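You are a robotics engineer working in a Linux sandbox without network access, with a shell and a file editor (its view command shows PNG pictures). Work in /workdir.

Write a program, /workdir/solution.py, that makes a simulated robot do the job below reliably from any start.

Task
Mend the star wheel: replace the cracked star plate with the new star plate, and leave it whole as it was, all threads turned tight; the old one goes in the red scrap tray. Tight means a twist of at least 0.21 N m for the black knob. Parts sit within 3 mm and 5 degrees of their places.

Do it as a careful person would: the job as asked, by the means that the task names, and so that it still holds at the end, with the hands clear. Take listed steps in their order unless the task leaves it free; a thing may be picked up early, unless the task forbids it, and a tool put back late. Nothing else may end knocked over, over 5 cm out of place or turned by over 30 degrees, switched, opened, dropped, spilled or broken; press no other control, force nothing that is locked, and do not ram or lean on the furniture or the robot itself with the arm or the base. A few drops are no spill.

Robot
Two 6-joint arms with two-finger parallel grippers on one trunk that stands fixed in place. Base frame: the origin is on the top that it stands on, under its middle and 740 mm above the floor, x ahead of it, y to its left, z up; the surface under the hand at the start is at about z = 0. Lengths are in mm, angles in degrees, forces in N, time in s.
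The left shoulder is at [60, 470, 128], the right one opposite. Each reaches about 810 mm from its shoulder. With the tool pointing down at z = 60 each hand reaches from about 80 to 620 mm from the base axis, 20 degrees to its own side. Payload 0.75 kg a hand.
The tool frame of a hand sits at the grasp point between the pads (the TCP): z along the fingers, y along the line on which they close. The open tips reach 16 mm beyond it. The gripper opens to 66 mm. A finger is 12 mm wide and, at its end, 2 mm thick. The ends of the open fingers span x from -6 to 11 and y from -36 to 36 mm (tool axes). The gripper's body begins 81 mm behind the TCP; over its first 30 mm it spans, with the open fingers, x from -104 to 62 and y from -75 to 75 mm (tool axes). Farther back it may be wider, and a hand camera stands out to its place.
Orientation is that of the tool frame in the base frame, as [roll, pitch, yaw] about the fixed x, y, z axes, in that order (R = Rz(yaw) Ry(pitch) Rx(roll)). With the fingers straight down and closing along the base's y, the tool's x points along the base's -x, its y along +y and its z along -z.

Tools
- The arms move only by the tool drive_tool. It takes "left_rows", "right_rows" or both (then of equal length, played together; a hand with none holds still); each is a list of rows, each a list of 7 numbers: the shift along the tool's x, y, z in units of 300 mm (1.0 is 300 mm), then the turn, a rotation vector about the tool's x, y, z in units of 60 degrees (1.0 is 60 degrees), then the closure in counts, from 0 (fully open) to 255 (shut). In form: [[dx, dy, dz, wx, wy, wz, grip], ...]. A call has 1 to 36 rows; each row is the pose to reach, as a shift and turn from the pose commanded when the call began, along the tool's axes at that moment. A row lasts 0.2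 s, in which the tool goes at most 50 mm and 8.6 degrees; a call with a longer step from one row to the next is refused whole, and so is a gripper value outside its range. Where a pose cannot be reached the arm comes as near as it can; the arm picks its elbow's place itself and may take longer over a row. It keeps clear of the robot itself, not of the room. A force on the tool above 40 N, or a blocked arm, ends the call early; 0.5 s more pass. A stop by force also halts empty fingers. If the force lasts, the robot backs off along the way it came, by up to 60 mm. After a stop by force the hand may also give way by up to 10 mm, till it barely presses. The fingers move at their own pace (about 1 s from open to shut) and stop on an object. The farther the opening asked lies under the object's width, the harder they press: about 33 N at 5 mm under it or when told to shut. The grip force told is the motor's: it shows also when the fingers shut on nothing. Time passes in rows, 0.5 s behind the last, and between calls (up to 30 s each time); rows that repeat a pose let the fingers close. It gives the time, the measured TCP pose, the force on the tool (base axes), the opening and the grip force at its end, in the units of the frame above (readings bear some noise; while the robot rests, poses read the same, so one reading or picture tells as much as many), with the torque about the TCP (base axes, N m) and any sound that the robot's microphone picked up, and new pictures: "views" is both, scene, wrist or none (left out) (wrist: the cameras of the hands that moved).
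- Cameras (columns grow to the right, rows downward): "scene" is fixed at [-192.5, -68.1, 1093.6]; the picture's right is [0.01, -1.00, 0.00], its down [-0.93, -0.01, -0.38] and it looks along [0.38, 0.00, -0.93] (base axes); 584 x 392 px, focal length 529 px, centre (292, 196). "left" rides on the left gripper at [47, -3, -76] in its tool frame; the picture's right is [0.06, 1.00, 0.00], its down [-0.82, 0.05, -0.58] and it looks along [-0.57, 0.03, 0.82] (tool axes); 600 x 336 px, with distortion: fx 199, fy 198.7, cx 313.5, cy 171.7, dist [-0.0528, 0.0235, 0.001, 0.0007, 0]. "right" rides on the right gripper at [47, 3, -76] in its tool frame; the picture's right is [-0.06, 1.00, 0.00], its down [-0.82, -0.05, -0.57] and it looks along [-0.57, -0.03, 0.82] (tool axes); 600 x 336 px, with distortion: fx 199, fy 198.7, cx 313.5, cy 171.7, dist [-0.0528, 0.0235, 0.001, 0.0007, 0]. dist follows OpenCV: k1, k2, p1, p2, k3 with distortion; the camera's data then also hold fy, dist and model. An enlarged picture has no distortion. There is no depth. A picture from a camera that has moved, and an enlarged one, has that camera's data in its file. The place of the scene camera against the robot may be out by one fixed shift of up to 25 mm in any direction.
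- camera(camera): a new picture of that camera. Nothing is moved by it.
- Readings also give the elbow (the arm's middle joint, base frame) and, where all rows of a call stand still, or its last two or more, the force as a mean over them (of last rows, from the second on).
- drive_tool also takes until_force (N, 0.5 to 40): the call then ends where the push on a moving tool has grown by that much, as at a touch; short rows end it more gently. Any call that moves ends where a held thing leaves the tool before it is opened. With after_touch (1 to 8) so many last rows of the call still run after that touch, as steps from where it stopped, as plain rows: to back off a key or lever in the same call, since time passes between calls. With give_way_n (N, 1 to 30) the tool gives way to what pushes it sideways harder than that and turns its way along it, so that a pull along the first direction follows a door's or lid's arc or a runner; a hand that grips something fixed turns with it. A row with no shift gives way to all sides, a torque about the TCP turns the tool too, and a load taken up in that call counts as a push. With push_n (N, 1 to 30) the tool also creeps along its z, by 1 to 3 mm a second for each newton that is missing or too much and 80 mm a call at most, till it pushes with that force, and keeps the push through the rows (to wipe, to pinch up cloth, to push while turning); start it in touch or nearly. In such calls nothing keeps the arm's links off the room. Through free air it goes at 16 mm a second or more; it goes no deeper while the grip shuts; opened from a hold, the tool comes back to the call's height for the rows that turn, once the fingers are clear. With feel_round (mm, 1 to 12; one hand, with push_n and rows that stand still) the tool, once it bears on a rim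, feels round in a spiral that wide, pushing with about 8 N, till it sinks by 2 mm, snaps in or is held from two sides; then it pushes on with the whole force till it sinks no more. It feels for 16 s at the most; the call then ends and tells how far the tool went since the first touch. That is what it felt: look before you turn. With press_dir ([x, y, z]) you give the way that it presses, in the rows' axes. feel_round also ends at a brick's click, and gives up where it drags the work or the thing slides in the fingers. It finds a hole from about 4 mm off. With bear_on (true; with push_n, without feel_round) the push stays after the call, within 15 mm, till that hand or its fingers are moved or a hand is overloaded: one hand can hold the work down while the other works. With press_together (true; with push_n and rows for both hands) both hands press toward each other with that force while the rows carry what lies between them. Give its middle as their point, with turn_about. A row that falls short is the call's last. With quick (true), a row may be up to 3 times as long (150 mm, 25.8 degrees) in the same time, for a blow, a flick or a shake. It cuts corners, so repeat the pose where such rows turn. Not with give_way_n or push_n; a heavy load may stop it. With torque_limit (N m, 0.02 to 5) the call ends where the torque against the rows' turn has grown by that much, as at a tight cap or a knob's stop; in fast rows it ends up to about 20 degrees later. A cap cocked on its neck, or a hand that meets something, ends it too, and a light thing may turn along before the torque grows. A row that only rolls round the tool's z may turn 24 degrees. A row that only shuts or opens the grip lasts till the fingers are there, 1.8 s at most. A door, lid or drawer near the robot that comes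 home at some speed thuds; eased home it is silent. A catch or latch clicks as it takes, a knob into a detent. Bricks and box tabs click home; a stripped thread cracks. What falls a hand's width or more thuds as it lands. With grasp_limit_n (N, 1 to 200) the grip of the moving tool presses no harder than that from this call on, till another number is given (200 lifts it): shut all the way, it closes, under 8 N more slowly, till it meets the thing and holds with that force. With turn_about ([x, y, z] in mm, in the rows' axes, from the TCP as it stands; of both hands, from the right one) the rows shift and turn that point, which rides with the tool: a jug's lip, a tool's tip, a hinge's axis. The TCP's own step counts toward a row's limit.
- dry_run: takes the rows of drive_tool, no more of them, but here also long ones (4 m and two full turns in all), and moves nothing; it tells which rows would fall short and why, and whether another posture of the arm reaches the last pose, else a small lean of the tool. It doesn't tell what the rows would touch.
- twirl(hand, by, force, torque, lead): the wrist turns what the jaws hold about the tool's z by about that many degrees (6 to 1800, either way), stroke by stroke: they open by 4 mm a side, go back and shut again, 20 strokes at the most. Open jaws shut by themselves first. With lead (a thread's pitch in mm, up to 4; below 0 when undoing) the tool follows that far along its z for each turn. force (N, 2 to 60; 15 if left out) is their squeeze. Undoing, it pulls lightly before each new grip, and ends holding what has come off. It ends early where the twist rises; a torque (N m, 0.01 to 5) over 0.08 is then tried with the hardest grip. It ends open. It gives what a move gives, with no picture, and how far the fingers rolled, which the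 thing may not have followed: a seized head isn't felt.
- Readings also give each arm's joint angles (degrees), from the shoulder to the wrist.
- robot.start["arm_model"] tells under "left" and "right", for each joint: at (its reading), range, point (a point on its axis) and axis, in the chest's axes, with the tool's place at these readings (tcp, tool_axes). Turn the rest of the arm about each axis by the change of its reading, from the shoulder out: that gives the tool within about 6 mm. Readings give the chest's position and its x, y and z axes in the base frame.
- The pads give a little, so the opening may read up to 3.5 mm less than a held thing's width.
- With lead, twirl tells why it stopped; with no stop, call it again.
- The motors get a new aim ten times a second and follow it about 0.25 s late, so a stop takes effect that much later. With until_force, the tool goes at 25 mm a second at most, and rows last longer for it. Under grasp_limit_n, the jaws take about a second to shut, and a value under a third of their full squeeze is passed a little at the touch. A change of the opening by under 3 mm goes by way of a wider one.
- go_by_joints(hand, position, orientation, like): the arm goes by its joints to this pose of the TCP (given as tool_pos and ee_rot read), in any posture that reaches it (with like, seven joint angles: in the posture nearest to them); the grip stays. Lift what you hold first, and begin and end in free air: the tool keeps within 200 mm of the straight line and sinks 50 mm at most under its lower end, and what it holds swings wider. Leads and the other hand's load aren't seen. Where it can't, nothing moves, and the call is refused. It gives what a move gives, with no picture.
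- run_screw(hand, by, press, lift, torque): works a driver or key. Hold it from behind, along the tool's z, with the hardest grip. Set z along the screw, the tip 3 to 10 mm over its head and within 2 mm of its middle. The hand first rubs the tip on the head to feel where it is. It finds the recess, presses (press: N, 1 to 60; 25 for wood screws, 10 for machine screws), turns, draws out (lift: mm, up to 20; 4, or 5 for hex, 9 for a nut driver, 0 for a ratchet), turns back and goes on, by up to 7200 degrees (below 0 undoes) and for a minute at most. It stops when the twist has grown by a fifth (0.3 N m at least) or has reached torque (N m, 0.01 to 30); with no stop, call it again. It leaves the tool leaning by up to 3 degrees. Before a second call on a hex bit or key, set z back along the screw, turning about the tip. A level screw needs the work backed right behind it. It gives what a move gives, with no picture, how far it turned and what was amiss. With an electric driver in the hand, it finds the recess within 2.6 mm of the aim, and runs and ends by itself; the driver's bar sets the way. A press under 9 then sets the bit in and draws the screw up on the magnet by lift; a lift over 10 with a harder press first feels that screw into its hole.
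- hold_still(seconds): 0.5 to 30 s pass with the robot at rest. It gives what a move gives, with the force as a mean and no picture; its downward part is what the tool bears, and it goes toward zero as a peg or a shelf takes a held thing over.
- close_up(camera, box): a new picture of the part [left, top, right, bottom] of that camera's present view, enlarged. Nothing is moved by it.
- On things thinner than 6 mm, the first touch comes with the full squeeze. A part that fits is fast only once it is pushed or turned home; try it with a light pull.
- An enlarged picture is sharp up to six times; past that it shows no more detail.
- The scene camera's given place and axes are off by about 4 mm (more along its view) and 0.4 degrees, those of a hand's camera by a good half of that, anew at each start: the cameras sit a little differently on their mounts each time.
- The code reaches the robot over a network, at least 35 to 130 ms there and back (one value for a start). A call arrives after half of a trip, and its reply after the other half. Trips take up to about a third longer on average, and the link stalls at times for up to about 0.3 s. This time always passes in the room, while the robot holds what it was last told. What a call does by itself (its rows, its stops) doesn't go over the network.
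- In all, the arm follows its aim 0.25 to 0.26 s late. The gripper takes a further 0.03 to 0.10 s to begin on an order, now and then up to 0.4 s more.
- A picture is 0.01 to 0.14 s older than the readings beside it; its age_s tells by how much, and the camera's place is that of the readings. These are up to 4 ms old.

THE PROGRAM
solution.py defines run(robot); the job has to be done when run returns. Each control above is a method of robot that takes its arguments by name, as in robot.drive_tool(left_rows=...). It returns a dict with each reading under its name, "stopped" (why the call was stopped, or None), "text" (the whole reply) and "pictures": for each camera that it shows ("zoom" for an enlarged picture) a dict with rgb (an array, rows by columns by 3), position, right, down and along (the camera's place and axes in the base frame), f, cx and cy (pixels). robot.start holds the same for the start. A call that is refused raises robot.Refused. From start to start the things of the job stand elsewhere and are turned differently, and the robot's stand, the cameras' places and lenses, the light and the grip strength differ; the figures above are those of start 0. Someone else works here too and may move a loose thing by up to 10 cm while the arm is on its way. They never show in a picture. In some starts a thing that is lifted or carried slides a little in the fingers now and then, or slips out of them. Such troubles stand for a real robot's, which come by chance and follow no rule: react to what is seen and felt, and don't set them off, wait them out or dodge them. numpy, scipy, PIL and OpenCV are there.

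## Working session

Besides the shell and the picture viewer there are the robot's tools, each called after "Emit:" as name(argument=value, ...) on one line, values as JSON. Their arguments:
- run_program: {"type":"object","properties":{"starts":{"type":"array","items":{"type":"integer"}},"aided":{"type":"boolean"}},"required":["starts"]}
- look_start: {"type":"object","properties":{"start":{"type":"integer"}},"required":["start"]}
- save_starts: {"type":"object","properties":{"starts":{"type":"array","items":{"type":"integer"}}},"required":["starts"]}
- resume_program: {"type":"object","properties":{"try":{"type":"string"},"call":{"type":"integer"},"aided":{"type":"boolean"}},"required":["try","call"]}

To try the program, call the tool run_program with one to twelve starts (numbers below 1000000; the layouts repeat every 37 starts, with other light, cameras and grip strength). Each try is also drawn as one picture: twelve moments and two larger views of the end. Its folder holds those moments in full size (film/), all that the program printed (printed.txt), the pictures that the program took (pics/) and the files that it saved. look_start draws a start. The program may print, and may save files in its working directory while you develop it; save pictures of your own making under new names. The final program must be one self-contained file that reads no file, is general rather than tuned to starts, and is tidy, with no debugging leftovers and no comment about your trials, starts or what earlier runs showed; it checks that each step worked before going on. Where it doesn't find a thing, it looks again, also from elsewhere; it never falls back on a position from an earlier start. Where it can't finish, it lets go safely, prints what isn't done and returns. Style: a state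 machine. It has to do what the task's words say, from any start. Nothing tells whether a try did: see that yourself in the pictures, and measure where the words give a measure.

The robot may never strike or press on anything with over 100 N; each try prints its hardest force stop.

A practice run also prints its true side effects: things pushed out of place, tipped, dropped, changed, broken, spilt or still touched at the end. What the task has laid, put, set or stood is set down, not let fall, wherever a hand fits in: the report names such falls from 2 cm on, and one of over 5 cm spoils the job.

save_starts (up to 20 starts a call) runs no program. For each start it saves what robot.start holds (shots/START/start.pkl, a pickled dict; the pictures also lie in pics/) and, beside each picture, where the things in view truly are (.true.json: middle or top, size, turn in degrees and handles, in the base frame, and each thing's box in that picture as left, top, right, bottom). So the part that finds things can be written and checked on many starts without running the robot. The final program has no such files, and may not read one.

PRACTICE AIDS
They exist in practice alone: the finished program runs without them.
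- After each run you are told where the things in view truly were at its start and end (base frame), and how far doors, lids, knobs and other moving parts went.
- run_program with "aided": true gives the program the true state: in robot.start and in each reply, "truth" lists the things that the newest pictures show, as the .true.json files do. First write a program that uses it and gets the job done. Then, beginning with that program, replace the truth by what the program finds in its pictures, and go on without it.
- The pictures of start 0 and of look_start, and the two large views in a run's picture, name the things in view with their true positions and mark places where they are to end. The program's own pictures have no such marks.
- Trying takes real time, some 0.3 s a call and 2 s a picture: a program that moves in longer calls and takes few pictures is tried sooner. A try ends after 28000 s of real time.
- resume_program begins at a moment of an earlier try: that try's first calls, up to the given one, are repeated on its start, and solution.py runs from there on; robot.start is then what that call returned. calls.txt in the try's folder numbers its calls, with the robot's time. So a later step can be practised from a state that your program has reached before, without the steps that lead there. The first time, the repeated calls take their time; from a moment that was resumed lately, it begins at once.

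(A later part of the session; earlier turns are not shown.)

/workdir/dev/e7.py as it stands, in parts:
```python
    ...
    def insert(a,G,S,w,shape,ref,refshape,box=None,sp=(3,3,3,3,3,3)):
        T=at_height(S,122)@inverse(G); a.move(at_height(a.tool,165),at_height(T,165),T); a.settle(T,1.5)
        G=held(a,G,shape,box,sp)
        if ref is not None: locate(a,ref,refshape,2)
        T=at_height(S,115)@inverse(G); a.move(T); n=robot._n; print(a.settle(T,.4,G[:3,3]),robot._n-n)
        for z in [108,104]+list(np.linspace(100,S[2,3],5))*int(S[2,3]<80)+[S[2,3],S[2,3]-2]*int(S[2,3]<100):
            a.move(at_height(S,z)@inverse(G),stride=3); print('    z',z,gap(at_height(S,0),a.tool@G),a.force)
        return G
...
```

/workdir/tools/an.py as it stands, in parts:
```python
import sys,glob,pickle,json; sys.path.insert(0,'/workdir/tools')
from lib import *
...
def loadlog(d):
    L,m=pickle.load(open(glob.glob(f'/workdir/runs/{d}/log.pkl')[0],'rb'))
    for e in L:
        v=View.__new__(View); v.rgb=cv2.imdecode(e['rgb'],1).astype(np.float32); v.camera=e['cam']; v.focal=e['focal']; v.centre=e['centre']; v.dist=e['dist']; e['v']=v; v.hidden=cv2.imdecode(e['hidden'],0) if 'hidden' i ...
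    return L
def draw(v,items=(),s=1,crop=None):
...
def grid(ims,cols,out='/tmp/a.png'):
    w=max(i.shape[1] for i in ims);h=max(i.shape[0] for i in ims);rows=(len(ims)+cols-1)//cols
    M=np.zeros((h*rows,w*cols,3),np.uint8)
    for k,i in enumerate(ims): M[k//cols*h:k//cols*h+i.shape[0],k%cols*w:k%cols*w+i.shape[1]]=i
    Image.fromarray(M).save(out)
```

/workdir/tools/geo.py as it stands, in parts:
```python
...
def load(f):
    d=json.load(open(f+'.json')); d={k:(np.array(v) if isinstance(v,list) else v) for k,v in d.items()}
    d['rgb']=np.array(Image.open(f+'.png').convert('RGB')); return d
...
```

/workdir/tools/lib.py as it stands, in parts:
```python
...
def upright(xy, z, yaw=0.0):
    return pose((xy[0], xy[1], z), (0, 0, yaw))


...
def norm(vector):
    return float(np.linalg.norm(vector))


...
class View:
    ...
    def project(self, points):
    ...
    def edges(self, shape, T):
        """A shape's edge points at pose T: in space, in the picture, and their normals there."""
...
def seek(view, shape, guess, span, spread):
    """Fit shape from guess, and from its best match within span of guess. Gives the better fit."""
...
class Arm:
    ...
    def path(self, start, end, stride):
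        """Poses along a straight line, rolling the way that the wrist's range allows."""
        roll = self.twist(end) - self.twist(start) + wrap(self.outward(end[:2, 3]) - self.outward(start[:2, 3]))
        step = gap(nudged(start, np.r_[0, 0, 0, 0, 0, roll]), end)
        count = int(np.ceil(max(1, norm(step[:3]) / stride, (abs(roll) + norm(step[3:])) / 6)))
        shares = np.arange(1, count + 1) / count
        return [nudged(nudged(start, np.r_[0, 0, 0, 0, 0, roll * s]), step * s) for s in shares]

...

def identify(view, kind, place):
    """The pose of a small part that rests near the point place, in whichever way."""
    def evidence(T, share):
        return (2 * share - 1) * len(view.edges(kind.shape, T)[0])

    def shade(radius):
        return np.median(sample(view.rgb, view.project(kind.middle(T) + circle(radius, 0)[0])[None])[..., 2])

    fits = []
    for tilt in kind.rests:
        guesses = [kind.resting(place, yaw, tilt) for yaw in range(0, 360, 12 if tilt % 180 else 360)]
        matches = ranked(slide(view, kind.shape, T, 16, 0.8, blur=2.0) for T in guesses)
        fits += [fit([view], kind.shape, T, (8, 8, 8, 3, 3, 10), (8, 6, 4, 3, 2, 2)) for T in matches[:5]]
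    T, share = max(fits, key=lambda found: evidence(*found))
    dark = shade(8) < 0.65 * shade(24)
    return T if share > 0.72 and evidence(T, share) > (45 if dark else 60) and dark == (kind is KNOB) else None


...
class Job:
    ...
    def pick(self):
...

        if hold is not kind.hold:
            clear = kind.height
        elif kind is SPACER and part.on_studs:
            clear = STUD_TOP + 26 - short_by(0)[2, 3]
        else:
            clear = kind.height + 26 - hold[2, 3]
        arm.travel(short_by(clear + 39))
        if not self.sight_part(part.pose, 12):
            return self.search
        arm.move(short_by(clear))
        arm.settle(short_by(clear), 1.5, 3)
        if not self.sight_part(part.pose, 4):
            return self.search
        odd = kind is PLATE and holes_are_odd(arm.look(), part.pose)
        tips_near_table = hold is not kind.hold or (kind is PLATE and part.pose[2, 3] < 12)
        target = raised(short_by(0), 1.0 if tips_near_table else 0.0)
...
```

View /tmp/a.png

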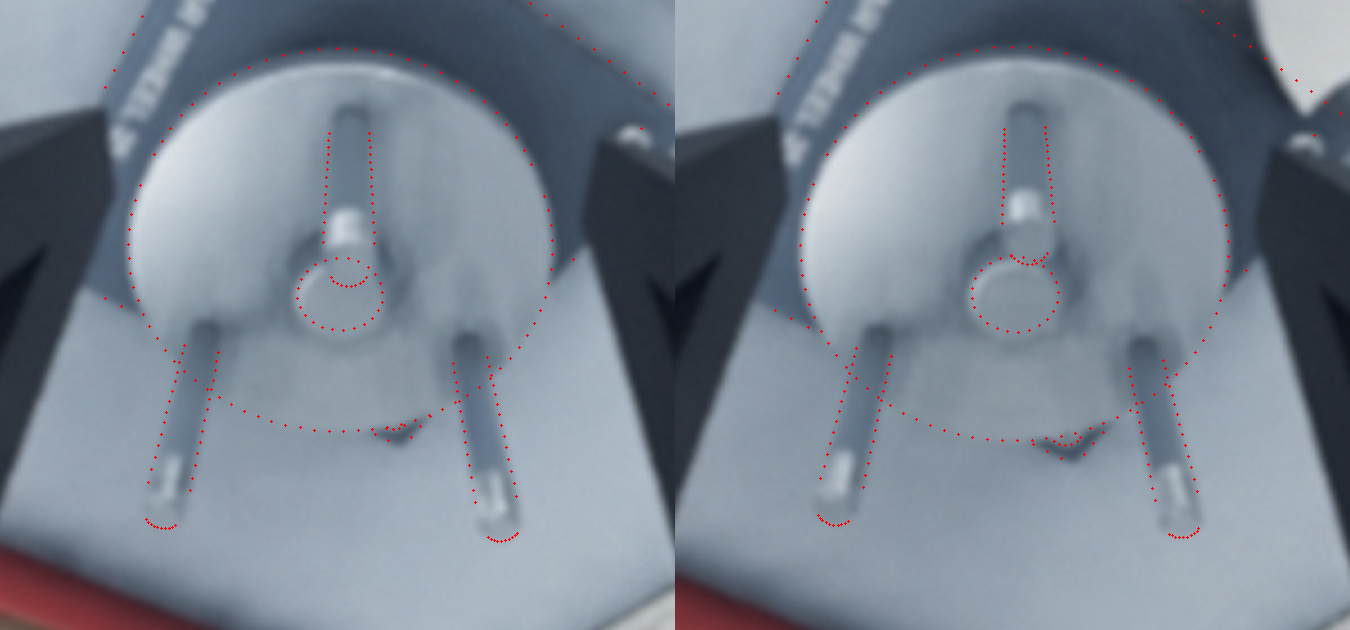

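```bash
cd /workdir; cat > /tmp/t.py <<'EOF'
import sys; sys.path.insert(0,'/workdir/tools')
from an import *
ims=[]
for d,n0,p,r in (('030_start48',750,(157,81),25),('030_start39',821,(12,116),30),('030_start52',459,(120,206),20)):
    L=loadlog(d); S=pickle.load(open(f'/workdir/runs/{d}/log.pkl','rb'))[1]
    I=[s for s in S if s[1]=='identify' and L[s[0]]['n']>n0]
    J=[s for s in I if norm(s[3][:2]-p)<r]; print(d,len(I),len(J),[(s[0],s[3].round().tolist()) for s in J[:6]])
    for s in J[:4 if '48' in d else 1]:
        v=L[s[0]]['v']; T,sh=seek(v,spacer_shape,upright(s[3],s[3][2]),16,(8,8,8,3,3,10)); print('  ',s[0],round(sh,2),len(v.edges(spacer_shape,T)[0]),T[:3,3],v.camera[:3,3])
        ims.append(cv2.resize(draw(v,[(spacer_shape,T)],2),(450,252),interpolation=cv2.INTER_AREA))
    if '48' not in d:
        V=[e for e in L if e['by']=='search' and e['n']>n0]; e=min(V,key=lambda e:norm(e['v'].project(np.r_[p,9])-(300,168))); ims.append(cv2.resize(draw(e['v'],[[(*p,9)]],2),(450,252),interpolation=cv2.INTER_AREA))
    if '52' in d:
        for e in [e for e in L if e['by']=='sight_part' and e['n']>n0][1:4:2]: ims.append(cv2.resize(draw(e['v']),(450,252)))
grid(ims,3)
EOF
python3 /tmp/t.py; grep -e 'STATE pick' -e SETBACK runs/030_start52/out.txt | tail -12 | cut -c1-120;  grep -B8 'SETBACK 580' runs/030_start52/out.txt | cut -c1-130
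```

```text
030_start48 187 5 [(202, [155.0, 79.0, 60.0]), (206, [156.0, 82.0, 60.0]), (223, [155.0, 79.0, 60.0]), (232, [156.0, 82.0, 60.0]), (340, [174.0, 90.0, 9.0])]
   202 0.7 101 [153.49  77.57  60.73] [136.46 148.26 384.1 ]
   206 0.66 101 [153.36  77.89  60.  ] [136.46 148.26 384.1 ]
   223 0.76 100 [154.54  79.17  60.51] [130.69 126.23 381.16]
   232 0.7 100 [154.38  79.8   60.04] [130.69 126.23 381.16]
030_start39 219 4 [(264, [16.0, 124.0, 0.0]), (277, [32.0, 108.0, 0.0]), (315, [8.0, 114.0, 0.0]), (319, [14.0, 124.0, 0.0])]
   264 0.47 102 [ 21.22 117.79   3.93] [138.87 148.46 380.11]
030_start52 451 10 [(152, [114.0, 214.0, 0.0]), (197, [114.0, 216.0, 0.0]), (221, [126.0, 206.0, 0.0]), (236, [120.0, 204.0, 0.0]), (277, [118.0, 200.0, 0.0]), (294, [126.0, 208.0, 0.0])]
   152 0.47 102 [119.85 220.32  -6.95] [146.51 393.25 376.29]
STATE pick 443 spacer to the table  (array([160.71, 100.16,  76.  ]), 0, 'hold', 0)
SETBACK 459 the held thing left the tool ['lay', 'set_down', 'travel']
STATE pick 566 spacer to the table  (array([122.29, 206.68,   9.41]), 91, 'hold', 36)
SETBACK 580 stopped in row 2 (left hand): the force on the tool passed its limit at 40  ['pick', 'settle', 'play']
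STATE pick 644 spacer to the table  (array([121.61, 206.73,   8.62]), 91, 'hold', 36)
SETBACK 657 stopped in row 2 (left hand): the force on the tool passed its limit at 42  ['pick', 'settle', 'play']
STATE pick 711 spacer to the table  (array([121.51, 206.9 ,   9.4 ]), 91, 'hold', 54)
SETBACK 719 stopped in row 6 (left hand): the force on the tool changed by as much as w ['pick', 'move', 'follow']
STATE pick 741 spacer to the table  (array([122.77, 206.78,   8.53]), 91, 'hold', 36)
SETBACK 753 stopped in row 2 (left hand): the force on the tool passed its limit at 41  ['pick', 'settle', 'play']
STATE pick 776 spacer to the table  (array([122.7 , 207.06,   8.64]), 90, 'hold', 90)
SETBACK 785 stopped in row 3 (left hand): the force on the tool changed by as much as w ['pick', 'move', 'follow']
      . 574 749.4 l [100.14 204.96  19.18] tw 70 ln 53.5 w 40.3 F [-7.9, 12.7, -1.6] -0.6
      . 575 750.4 l [100.05 204.77  19.08] tw 70 ln 53.4 w 40.2 F [-12.6, 12.7, 0.1] -0.61
      . 576 751.4 l [100.04 204.38  18.87] tw 71 ln 53.3 w 39.6 F [-17.7, 20.3, 0.7] -0.96
      . 577 752.3 l [100.12 204.18  18.77] tw 71 ln 53.3 w 39.1 F [-23.1, 20.0, 3.0] -1.08
      . 578 753.3 l [100.32 204.27  18.77] tw 70 ln 53.4 w 38.7 F [-23.2, 25.2, -0.4] -1.27
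      . 579 754.2 l [100.42 204.17  18.77] tw 70 ln 53.4 w 38.7 F [-25.0, 28.4, 0.2] -1.48
      . 580 755.3 l [ 99.65 205.07  18.98] tw 71 ln 53.3 w 41.1 F [-1.7, 5.1, 1.7] -0.31
   !! 580 755.3 left [ 99.65 205.07  18.98] 41.1 ['stopped in row 2 (left hand): the force on the tool passed its limit at 40 N (t
SETBACK 580 stopped in row 2 (left hand): the force on the tool passed its limit at 40  ['pick', 'settle', 'play']
```

View /tmp/a.png

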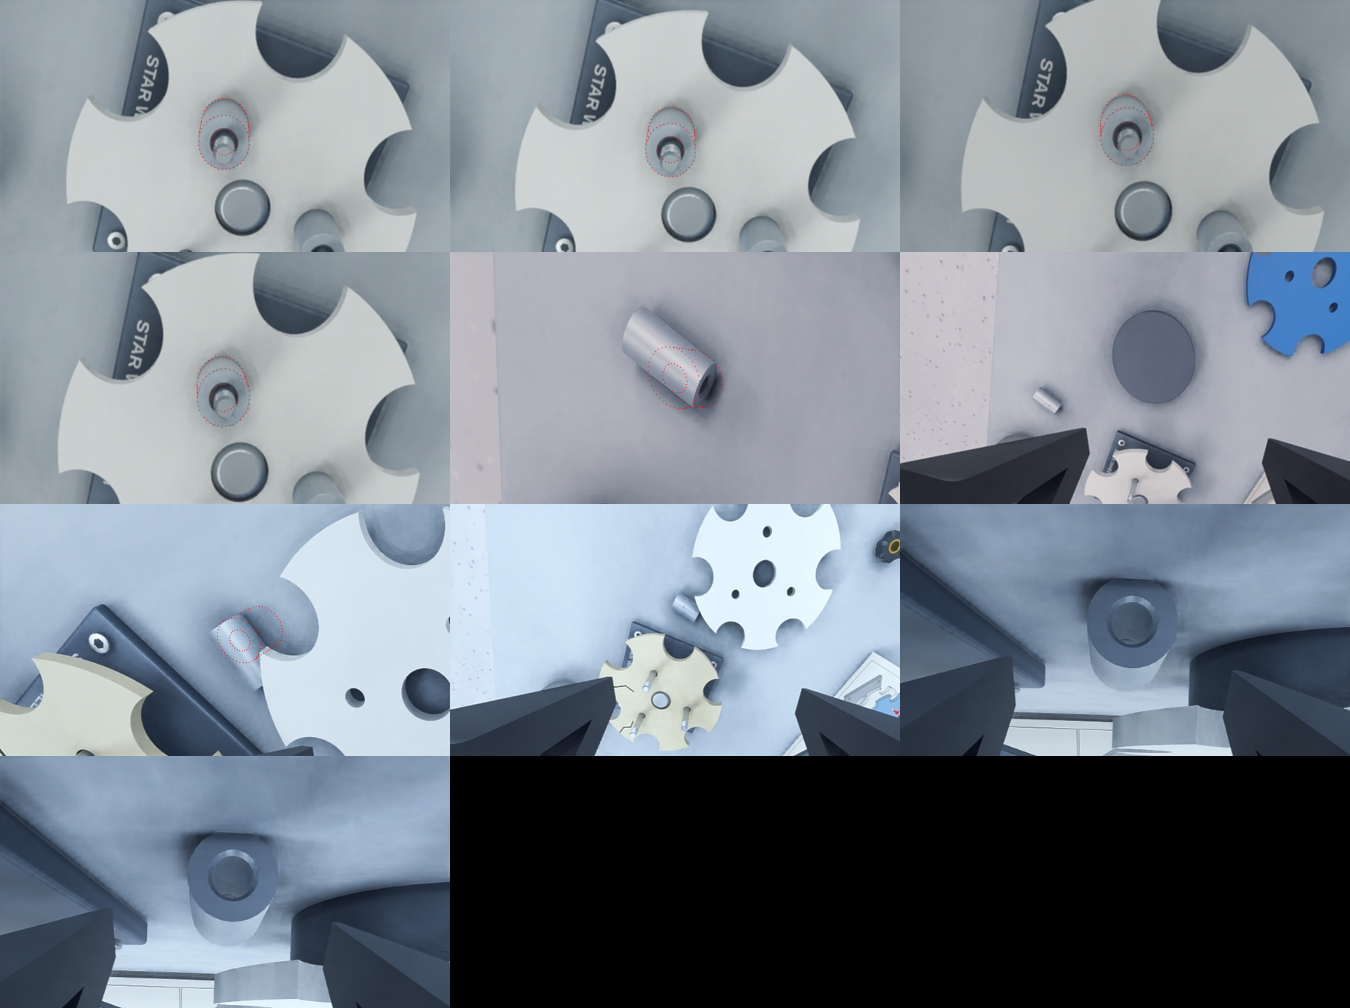

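```bash
cd /workdir && ls && wc -l src/*
```

```text
__pycache__
dev
mk.sh
pics
runs
shots
solution.py
src
src_017
src_028
src_029
start0
tools
  100 src/1_geom.py
  159 src/2_view.py
  157 src/3_shapes.py
  156 src/4_table.py
  293 src/5_arm.py
  123 src/6_parts.py
  137 src/7_scene.py
  604 src/8_job.py
 1729 total
```

```bash
cd /workdir && cat src/8_job.py
```

```text
# ---------------------------------------------------------------------------
# The state machine
# ---------------------------------------------------------------------------

SWING = 158.0  # a stroke rolls the hand from this twist on one side to the same on the other
STROKE_TRAVEL = 1.25 * 2 * SWING / 360
TIGHT = 0.42  # N m as read: the 0.21 asked for, with a margin for the wrist's friction
AIMS = [(0, 0)] + [radius * toward(angle) for radius in (0.7, 1.5) for angle in (270, 90, 0, 180)]  # about a seat
PATIENCE = 24  # fresh starts and setbacks allowed for one task


@dataclass
class Task:
    part: Part
    arm: Arm
    goal: str
    hold: np.ndarray | None = None
    troubles: int = 0
    aims: int = 0  # how often the part has been offered to the studs

    def __str__(self):
        return f"{self.part.name} to the {self.goal}"


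class Job:
    def __init__(self, robot):
        self.arms = [Arm(robot, "right"), Arm(robot, "left")]
        self.wheel = self.scene = None
        self.tasks = []
        self.false_starts = 0
        self.trouble = "too many attempts"

    def run(self):
        state = self.prepare
        while state:
            try:
                state = state()
            except Setback as setback:
                self.trouble = str(setback)
                state = self.recover

    @property
    def task(self):
        return self.tasks[0]

    @property
    def part(self):
        return self.task.part

    # -- states: getting to know the place

    def prepare(self):
        for arm in sorted(self.arms, key=lambda arm: abs(arm.tool[1, 3])):
            arm.park()
        for arm in self.arms:
            for yaw in (0, 40, -40):
                arm.move(hand_down(arm.shoulder + (220, 0), 130, yaw))
                if arm.calibrate():
                    break
        return self.find_wheel

    def find_wheel(self):
        """Find the wheel's place, and with it what is amiss in each joint's reading."""
        sightings = []
        for arm in self.arms:
            sightings += self.sight_blue_plate(arm)
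            arm.park()

        def misses(unknown):
            top, offsets = upright(unknown[:2], UPPER_SEAT, unknown[2]), unknown[3:].reshape(2, 6)
            terms = [(offsets / (1.5, 1, 1, 3, 3, 3)).ravel()]
            for arm, joints, in_hand in sightings:
                plate = arm.chain.forward(joints + offsets[self.arms.index(arm)])[0] @ in_hand
                plate = turned(plate, 60 * round((unknown[2] - heading(plate[:3, 0])) / 60))
                terms.append(gap(top, plate) / (0.7, 0.7, 0.7, 0.3, 0.3, 0.3))
            return np.concatenate(terms)

        arm, joints, in_hand = sightings[0]
        first = arm.chain.forward(joints)[0] @ in_hand
        start = np.r_[first[:2, 3], wrap(heading(first[:3, 0]), 120), np.zeros(12)]
        best = optimize.least_squares(misses, start, loss="soft_l1").x
        self.wheel = upright(best[:2], 0, best[2])
        for arm, offsets in zip(self.arms, best[3:].reshape(2, 6)):
            arm.offsets = offsets
        return self.survey

    def survey(self):
        """Find the tray, the new plate and room to lay parts down, and draw up the tasks."""
        views, centre = [], self.wheel[:2, 3]
        for shift in (0, 40):
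            for arm in self.arms:
                for lookout in self.lookouts(arm):
                    arm.travel(pose((shift, 0, 0)) @ lookout)
                    views.append(arm.look())
                arm.park()
            tray, red = match_tray(views)
            plates = [match_plate(view, upright(view.camera[:2, 3], STAND_TOP), 280) for view in views]
            new, score = best_of((T, score * (norm(T[:2, 3] - centre) > 130)) for T, score in plates)
            if red > 0.7 and score > 0.4:
                break
        else:
            raise Setback("the new plate or the tray is not to be seen")
        scene = self.scene = Scene(self.arms, self.wheel, tray, new, views)
        fitter, scrapper = self.nearest_arm(new[:2, 3]), self.nearest_arm(tray[:2, 3])
        for arm in self.arms:
            arm.table = scene.table
        for part in sorted(scene.upper, key=lambda part: -part.kind.radius):
            part.spot = scene.free_spot(part, [fitter])
        self.tasks = [Task(part, fitter, "table") for part in reversed(scene.upper)]
        self.tasks += [Task(scene.cracked, scrapper, "tray")]
        self.tasks += [Task(part, fitter, "wheel") for part in [scene.new] + scene.upper]
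        return self.begin_task

    # -- states: taking a part

    def begin_task(self):
        task, part = self.task, self.part
        task.troubles += 1
        if task.troubles > PATIENCE:
            return self.give_up
        arm = self.arm_for(part.middle)
        usual = part.standing and arm is task.arm
        if task.goal == "tray" and arm is task.arm:
            part.spot = self.scene.tray[:3, 3]
        elif arm is not task.arm or not (usual or part.kind is PLATE):
            part.spot = self.scene.free_spot(part, [task.arm, arm], roomy=True)
        part.pose, task.hold = self.scene.choose_hold(arm, part)
        part.failed += (part.pose @ task.hold,)
        return self.check_spot if task.goal == "table" or not usual else self.take

    def check_spot(self):
        """Make sure that nothing has come to lie where the part is to be laid."""
        arm, part, table = self.arm, self.part, self.scene.table
        for _ in range(4):
            if part.spot[2] > 0:
                break
            arm.travel(arm.vantage(part.spot, 220, 20))
            plain, shown = plain_cells(arm.look())
            taken = shown & ~plain & (distance_from(part.spot) < part.kind.radius + 12)
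            taken &= distance_from(part.middle) > part.kind.radius + 20
            if taken.sum() < 25:
                break
            table.bare &= room_in(~taken) > 15
            part.spot = self.scene.free_spot(part, [self.task.arm, arm], roomy=not part.standing)
        return self.take

    def take(self):
        self.arm.jaws(self.part.kind.opening)
        return self.approach_knob if self.part.kind is KNOB and self.part.on_studs else self.pick

    def approach_knob(self):
        self.arm.travel(raised(self.on_knob(0), 42))
        self.measure_knob()
        screwing = self.task.goal == "wheel" and self.part.pose[2, 3] < THREAD_START - 1
        self.arm.travel(raised(self.on_knob(SWING if screwing else -SWING), 26))
        return self.screw if screwing else self.unscrew

    def unscrew(self):
        arm, knob = self.arm, self.part
        for stroke in range(12):
            self.clasp_knob(-SWING)
            if stroke or knob.pose[2, 3] < THREAD_START - 0.6:
                guard = {"torque_limit": 0.3} if knob.pose[2, 3] > KNOB_SEAT + 3 else {}
                arm.roll(arm.twist(arm.tool) - SWING, sink=-STROKE_TRAVEL, **guard)
            knob.pose = raised(knob.pose, min(STROKE_TRAVEL, THREAD_START - knob.pose[2, 3]))
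            if knob.pose[2, 3] > THREAD_START - 0.6 and arm.comes_free():
                return self.lift
            self.swing_back(-SWING)
        raise Setback("the knob does not come off")

    def pick(self):
        arm, part, kind, hold = self.arm, self.part, self.part.kind, self.task.hold
        if kind is PLATE and self.task.goal == "wheel" and arm is self.task.arm and part.pose[2, 3] < 30:
            seat, _ = self.scene.handiest(arm, part, part.seat, kind.hold, kind.fits_every)
            arm.travel(at_height(seat @ kind.hold, STUD_TOP + 40))
            self.sight_wheel()

        def short_by(distance):
            return part.pose @ hold @ pose((0, 0, -distance))

        if hold is not kind.hold:
            clear = kind.height
        elif kind is SPACER and part.on_studs:
            clear = STUD_TOP + 26 - short_by(0)[2, 3]
        else:
            clear = kind.height + 26 - hold[2, 3]
        arm.travel(short_by(clear + 39))
        if not self.sight_part(part.pose, 12):
            return self.search
        arm.move(short_by(clear))
        arm.settle(short_by(clear), 1.5, 3)
        if not self.sight_part(part.pose, 4):
            return self.search
        odd = kind is PLATE and holes_are_odd(arm.look(), part.pose)
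        tips_near_table = hold is not kind.hold or (kind is PLATE and part.pose[2, 3] < 12)
        target = raised(short_by(0), 1.0 if tips_near_table else 0.0)
        arm.move(raised(target, 1), stride=5, until_force=18)
        arm.settle(target, 0.6, 1.0 if kind is PLATE or tips_near_table else 1.8)
        part.pose = turned(part.pose, 60 * odd)
        self.shut()
        part.proven += (arm.tool,)
        return self.lift

    def lift(self):
        arm, part = self.arm, self.part
        clear = raised(arm.tool, STUD_TOP + 12 - part.pose[2, 3]) if part.on_studs else arm.tool @ pose((0, 0, -25))
        z = clear[2, 3] + part.kind.radius * norm(part.pose[:2, 2])
        arm.move(at_height(clear, min(z, arm.TRAVEL + 40)), stride=5, until_force=28)
        self.sight_load()
        if arm is self.task.arm and self.task.goal == "tray":
            return self.scrap
        return self.mount if arm is self.task.arm and self.task.goal == "wheel" and self.well_held() else self.lay

    # -- states: putting it in its place

    def lay(self):
        part = self.part
        self.set_down(part.spot)
        if not self.sight_part(part.pose, 8):
            return self.search
        return self.end_task if self.task.goal == "table" and part.standing else self.begin_task

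    def scrap(self):
        self.sight_tray()
        self.set_down(self.scene.tray[:3, 3])
        return self.check_tray

    def check_tray(self):
        self.sight_tray()
        self.arm.travel(self.arm.vantage(self.part.middle, 170))
        if not self.sight_part(self.part.pose, 12):
            return self.search
        return self.end_task if self.scene.scrapped() else self.begin_task

    def mount(self):
        arm, part, kind = self.arm, self.part, self.part.kind
        if kind is KNOB:
            seat = upright(part.seat[:2, 3], KNOB_SEAT)
            seat = turned(seat, SWING - arm.twist(seat @ inverse(part.grip)))
        else:
            seat, _ = self.scene.handiest(arm, part, part.seat, inverse(part.grip), kind.fits_every)

        def hand(z, shift=(0, 0)):
            return pose((*shift, 0)) @ at_height(seat, z) @ inverse(part.grip)

        arm.travel(hand(STUD_TOP + 16))
        for _ in range(5):
            arm.settle(hand(STUD_TOP + 14), 1.5, 3)
            self.sight_load()
            if not self.well_held():
                return self.lay
            if kind is not PLATE:
                self.sight_wheel()
            shift = AIMS[self.task.aims % len(AIMS)]
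            self.task.aims += 1
            arm.move(hand(STUD_TOP + 5, shift))
            arm.settle(hand(STUD_TOP + 5, shift), 0.35, point=part.grip[:3, 3])
            if self.start_thread(hand(THREAD_START, shift)) if kind is KNOB else self.enter(hand(STUD_TOP - 6, shift)):
                break
            arm.move(hand(STUD_TOP + 14), stride=5)
        else:
            raise Setback(f"the {part.name} does not go onto the studs")
        if kind is KNOB:
            part.pose = at_height(part.seat, THREAD_START - STROKE_TRAVEL)
            self.swing_back(SWING)
            return self.screw
        arm.touch_down(hand(seat[2, 3]))
        part.pose = seat
        self.let_go(STUD_TOP + 40 - arm.tool[2, 3])
        return self.check_seat

    def check_seat(self):
        part = self.part
        if not self.sight_part(part.seat, 4):
            return self.search
        off = gap(part.seat, part.pose)
        if max(norm(off[:2]), off[2], norm(off[3:])) > 2.5:
            raise Setback(f"the {part.name} is not seated")
        return self.end_task

    def screw(self):
        arm, knob = self.arm, self.part
        for _ in range(14):
            self.clasp_knob(SWING)
            left = knob.pose[2, 3] - KNOB_SEAT
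            step, limit = (22, 0.25) if left > STROKE_TRAVEL + 0.4 else (9, 0.16)
            tight = arm.roll(arm.twist(arm.tool) + SWING, step, torque_limit=limit) and self.tighten()
            knob.pose = raised(knob.pose, -np.clip(left, 0, STROKE_TRAVEL))
            if tight:
                self.let_go(28)
                self.measure_knob()
                if knob.pose[2, 3] < KNOB_SEAT + 1.2:
                    return self.end_task
                break
            self.swing_back(SWING)
        self.trouble = "the knob does not go home"
        self.task.troubles += PATIENCE // 4
        self.swing_back(-SWING)
        return self.unscrew if self.task.troubles <= PATIENCE else self.give_up

    def end_task(self):
        done = self.tasks.pop(0)
        if self.tasks:
            return self.begin_task
        if done.goal == "tray":
            return self.finish
        self.tasks = [Task(self.scene.cracked, self.nearest_arm(self.scene.tray[:2, 3]), "tray")]
        self.arm_for(self.scene.tray[:2, 3])
        return self.check_tray

    def finish(self):
        with contextlib.suppress(Setback):  # the hand is clear of the work already
            self.arm.park()
        print("The star wheel is mended, and the cracked plate is in the scrap tray.")

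    # -- states: when something has gone wrong

    def recover(self):
        if self.scene is None:
            self.false_starts += 1
            return self.prepare if self.false_starts < 3 else self.give_up
        if self.task.troubles > PATIENCE:
            return self.give_up
        self.task.troubles += 1
        arm, part = self.arm, self.part
        arm.relax()
        if part.grip is not None:
            part.pose = arm.tool @ part.grip
            if arm.holding and arm.comes_free():
                return self.lift if self.task.troubles % 4 else self.unload
        with contextlib.suppress(Setback):
            self.let_go(np.clip(150 - arm.tool[2, 3], 5, 60))
        return self.search

    def unload(self):
        """Set the part down by feel, to take it anew."""
        self.put_aside()
        return self.search

    def search(self):
        """Look for the part farther and farther from where it last was."""
        part, tried = self.part, []
        for twist in (0, 70):
            unseen = (self.scene.table.elbow_room > -20) & (PLAN[..., 0] > 30)
            for _ in range(20):
                xy, _ = peak(-distance_from(part.middle) - 1e4 * ~unseen)
                arm = self.arm_for(xy)
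                arm.jaws(66)
                arm.travel(arm.vantage(np.maximum(xy, (150, -np.inf)), 305, 20, twist))
                view = arm.look(np.r_[xy, 20], 330)
                if self.spot_plate(view, xy) if part.kind is PLATE else self.spot_small_part(view, tried):
                    return self.begin_task
                unseen &= distance_from(xy) > 80
                if part.kind is not PLATE:
                    view.hide(apply(self.wheel, circle(70, KNOB_SEAT)[0]))
                    unseen &= room_in(plan(view, 0)[1]) < 25
        self.trouble = f"the {part.name} is nowhere to be seen"
        return self.give_up

    def give_up(self):
        with contextlib.suppress(Setback):
            if self.arm.holding and self.arm.comes_free():
                self.put_aside()
        for arm in self.arms:
            with contextlib.suppress(Setback):
                arm.relax()
                arm.jaws(max(arm.width + 12, 36))
                arm.park()
        print(f"Not finished: {self.trouble}. Left to do: {', '.join(map(str, self.tasks)) or 'all of it'}.")

    # -- looking

    @staticmethod
    def lookouts(arm):
        """Poses from which the hand's camera covers its half of the table."""
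        side = np.sign(arm.shoulder[1])
        places = (290, 540, 40), (290, 460, 0), (260, 270, 0), (160, 250, 0), (60, 240, 0), (170, 170, -90)
        return [hand_down((x, side * y), 250, side * yaw) for x, y, yaw in places]

    def sight_blue_plate(self, arm):
        """The blue plate's pose in the tool's frame, from several of the arm's postures."""
        for lookout in reversed(self.lookouts(arm)):
            arm.travel(lookout)
            image, seen = plan(arm.look(), KNOB_SEAT)
            blue = is_blue(image) & seen & (PLAN[..., 0] < 380)
            xy, share = peak(ndimage.gaussian_filter(blue.astype(float), 40 / CELL))
            if share < 0.25:
                continue
            sightings = []
            for twist, z in ((0, 200), (50, 170), (-50, 170)):
                arm.travel(arm.vantage(xy, z, 45, twist))
                view = arm.look()
                plate, share = fit_blue_plate(view, xy, UPPER_SEAT)
                if share > 0.6 and lean(plate) < 12:
                    xy = plate[:2, 3]
                    sightings.append((arm, arm.joints, inverse(arm.tool) @ knobs_aligned(view, plate)))
            if len(sightings) > 1:
                return sightings
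        raise Setback("the star wheel is not to be seen")

    def sight_wheel(self):
        """Put the arm's pose right by how its camera sees the uppermost plate, or else the hub."""
        shape, known = self.scene.landmark()
        view = self.arm.look()
        for span in (4, 20):
            seen, share = seek(view, shape, known, span, (6, 6, 6, 2, 2, 2))
            if share > 0.55:
                return self.arm.correct(known @ inverse(seen) @ self.arm.tool)
        raise Setback("the wheel does not look as it should")

    def sight_part(self, guess, span):
        """Look for the part within span of guess, and note its pose if it is there."""
        part, kind = self.part, self.part.kind
        if part.on_studs and (part.seated or kind is not PLATE):
            self.sight_wheel()
        view = self.arm.look(apply(guess, (0, 0, 0.7 * kind.height)), kind.across)
        seen, share = seek(view, kind.shape, guess, span, kind.spread)
        if share > 0.5:
            part.pose = seen
        return share > 0.5

    def sight_load(self):
        """See how the part sits in the hand."""
        arm, part, kind = self.arm, self.part, self.part.kind
        if not arm.holding:
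            raise Setback(f"the {part.name} has slipped out")
        view = arm.look(apply(arm.tool @ part.grip, (0, 0, 0.7 * kind.height)), kind.across)
        view.camera = arm.mount
        found = []
        for tip in sorted(range(-49, 50, 7), key=abs):
            found.append(seek(view, kind.shape, pose(turn=(0, tip, 0)) @ part.grip, 7, kind.spread_held))
            if found[-1][1] > 0.7:
                break
        grip, share = best_of(found)
        if share < 0.5:
            raise Setback(f"the {part.name} is not to be seen in the hand")
        part.grip, part.pose = grip, arm.tool @ grip

    def sight_tray(self):
        """Find the tray anew, looking past the plate if that is in the hand."""
        arm, scene = self.arm, self.scene
        for _ in range(3):
            views = []
            for twist in (50, -50, 0):
                arm.travel(nudged(arm.vantage(scene.tray[:2, 3], 230, 60 * arm.holding), np.r_[0, 0, 0, 0, 0, twist]))
                views.append(arm.look())
                if arm.holding:
                    views[-1].hide(apply(arm.tool @ self.part.grip, circle(PLATE_RADIUS + 3, 5)[0]))
            tray, red = match_tray(views)
            if red < 0.15:
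                raise Setback("the tray is not to be seen")
            moved, scene.tray = norm(gap(scene.tray, tray)[:2]), tray
            if moved < 12:
                break

    def spot_plate(self, view, xy):
        """Tell whether the view shows the lost plate near xy, and note its pose."""
        part, scene = self.part, self.scene
        others = [other.pose for other in scene.parts if other.kind is PLATE and other is not part]
        top = STUD_TOP + 15 if norm(xy - self.wheel[:2, 3]) < 180 else 40
        T = find_plate(view, xy, part is scene.blue, others, top)
        if T is not None:
            part.pose = turned(T, 60 * round(wrap(heading(part.seat[:, 0]) - heading(T[:, 0])) / 60))
            if part is scene.new and lean(T) < 3 and T[2, 3] < STAND_TOP + 8:
                part.spot = np.r_[T[:2, 3], STAND_TOP * (T[2, 3] > STAND_TOP / 2)]
                scene.stand = T[:2, 3] if part.spot[2] else scene.stand
        return T is not None

    def spot_small_part(self, view, tried):
        """Tell whether the view shows the lost spacer or knob, and note its pose."""
        part, scene, eye = self.part, self.scene, view.camera[:3, 3]
        others = [other.middle for other in scene.parts if other.kind is not PLATE and other is not part]

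        def open_lead(point):
            return (all(norm(np.cross(other - eye, point - eye)) > 14 * norm(point - eye) for other in others)
                    and sum(norm(hand[:3, 3] - point) < 30 for hand in part.failed) < 5)

        leads = [(place, score - 0.15 * sum(norm(place - old) < 12 for old in tried))
                 for place, score in scene.leads(view, part) if open_lead(place + (0, 0, 14))]
        for place in ranked(lead for lead in leads if lead[1] > 0.32)[:30]:
            tried.append(place)
            T = identify(self.arm.look(place + (0, 0, 14), 70), part.kind, place)
            if T is not None and open_lead(part.kind.middle(T)):
                part.pose = T
                return True
        return False

    def measure_knob(self):
        """See how high the knob stands on its stud."""
        knob = self.part
        self.sight_wheel()
        view = self.arm.look(apply(knob.pose, (0, 0, KNOB.height)), KNOB.across)
        guess = at_height(knob.seat, knob.pose[2, 3])
        seen, share = seek(view, ring_shape, guess, 4, (0.4, 0.4, 4, 0.3, 0.3, 0.1))
        if share < 0.55:
            raise Setback("the knob is not on its stud")
        knob.pose = upright(seen[:2, 3], seen[2, 3])

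    # -- handling

    def nearest_arm(self, xy):
        return min(self.arms, key=lambda arm: norm(arm.shoulder - xy[:2]))

    def arm_for(self, xy):
        """Go on with the task's arm if it reaches a part at xy, or else with the nearest."""
        arm = self.task.arm
        if norm(arm.shoulder - xy[:2]) - self.part.kind.hold[0, 3] > arm.reach(40):
            arm = self.nearest_arm(xy)
        if arm is not self.arm:
            self.arm.park()
            self.arm = arm
        return arm

    def shut(self):
        arm, part = self.arm, self.part
        arm.jaws(0)
        if not part.kind.widths[0] < arm.width < part.kind.widths[1]:
            raise Setback(f"the fingers have missed the {part.name}")
        part.grip, part.failed = inverse(arm.tool) @ part.pose, ()

    def well_held(self):
        """Whether the part sits straight enough in the hand to be mounted."""
        grip = self.part.grip
        if self.part.kind is KNOB:
            return grip[2, 2] < 0 and lean(grip) < 3 and norm(grip[:2, 3]) < 2
        return grip[2, 2] < 0 and lean(grip) < 8

    def let_go(self, distance):
        """Open the hand without pressing, and draw it back."""
        self.arm.relax()
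        self.part.grip = None
        self.arm.jaws(self.part.kind.opening)
        self.arm.move(self.arm.tool @ pose((0, 0, -distance)), stride=10)

    def set_down(self, spot):
        arm, part = self.arm, self.part
        place, _ = self.scene.placing(arm, part, inverse(part.grip), spot)
        arm.travel(raised(place, 45) @ inverse(part.grip))
        self.sight_load()
        arm.settle(raised(place, 40) @ inverse(part.grip), 1.0, 8)
        arm.touch_down(place @ inverse(part.grip))
        part.pose = place
        part.proven += (arm.tool,)
        self.let_go(55)

    def put_aside(self):
        """Set down what the hand holds without knowing how it sits there."""
        arm, part = self.arm, self.part
        arm.move(at_height(arm.tool, max(arm.tool[2, 3], 145)), stride=5)
        place, _ = self.scene.placing(arm, part, part.kind.hold, part.spot)
        arm.travel(raised(place, 45) @ part.kind.hold)
        arm.touch_down(place @ part.kind.hold, above=20)
        part.pose = place
        self.let_go(55)

    def enter(self, target):
        """Lower the part onto the studs' tips, and tell whether it went over them."""
        arm, part = self.arm, self.part
        arm.move(target, stride=3)
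        self.sight_load()
        there = arm.tool @ part.grip
        return there[2, 3] < STUD_TOP - 2.5 and lean(there) < 3

    def on_knob(self, twist):
        xy, z = self.part.pose[:2, 3], self.part.pose[2, 3]
        return upright(xy, z, self.arm.outward(xy) + twist) @ KNOB.hold

    def clasp_knob(self, twist):
        self.measure_knob()
        target = self.on_knob(twist)
        if self.arm.tool[2, 3] > target[2, 3] + 8:
            self.arm.settle(at_height(target, self.arm.tool[2, 3]), 1.5, 3)
            self.arm.move(target, stride=5, until_force=18)
        self.arm.settle(target, 0.9)
        self.shut()

    def swing_back(self, twist):
        self.arm.relax()
        self.arm.jaws(KNOB.opening)
        self.arm.roll(self.arm.twist(self.arm.tool) - twist)

    def start_thread(self, target):
        """Set the knob on its stud, give it a stroke, and tell whether the thread has taken."""
        arm = self.arm
        arm.touch_down(target, above=3.5)
        arm.roll(arm.twist(arm.tool) + SWING, sink=STROKE_TRAVEL, torque_limit=0.25)
        arm.relax()
        return not arm.comes_free()

    def tighten(self):
        """Turn the seated knob on in small steps, and tell whether it got tight."""
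        arm, torques = self.arm, [0.0]
        while len(torques) < 14 and arm.twist(arm.tool) > -SWING - 4:
            arm.roll(3)
            torques.append(arm.torque)
            if min(torques[-2:]) > TIGHT - 0.05 and np.mean(torques[-2:]) > TIGHT:
                arm.lead[5] = 0  # so that relaxing does not turn it back
                return True
        return False


def run(robot):
    Job(robot).run()
```

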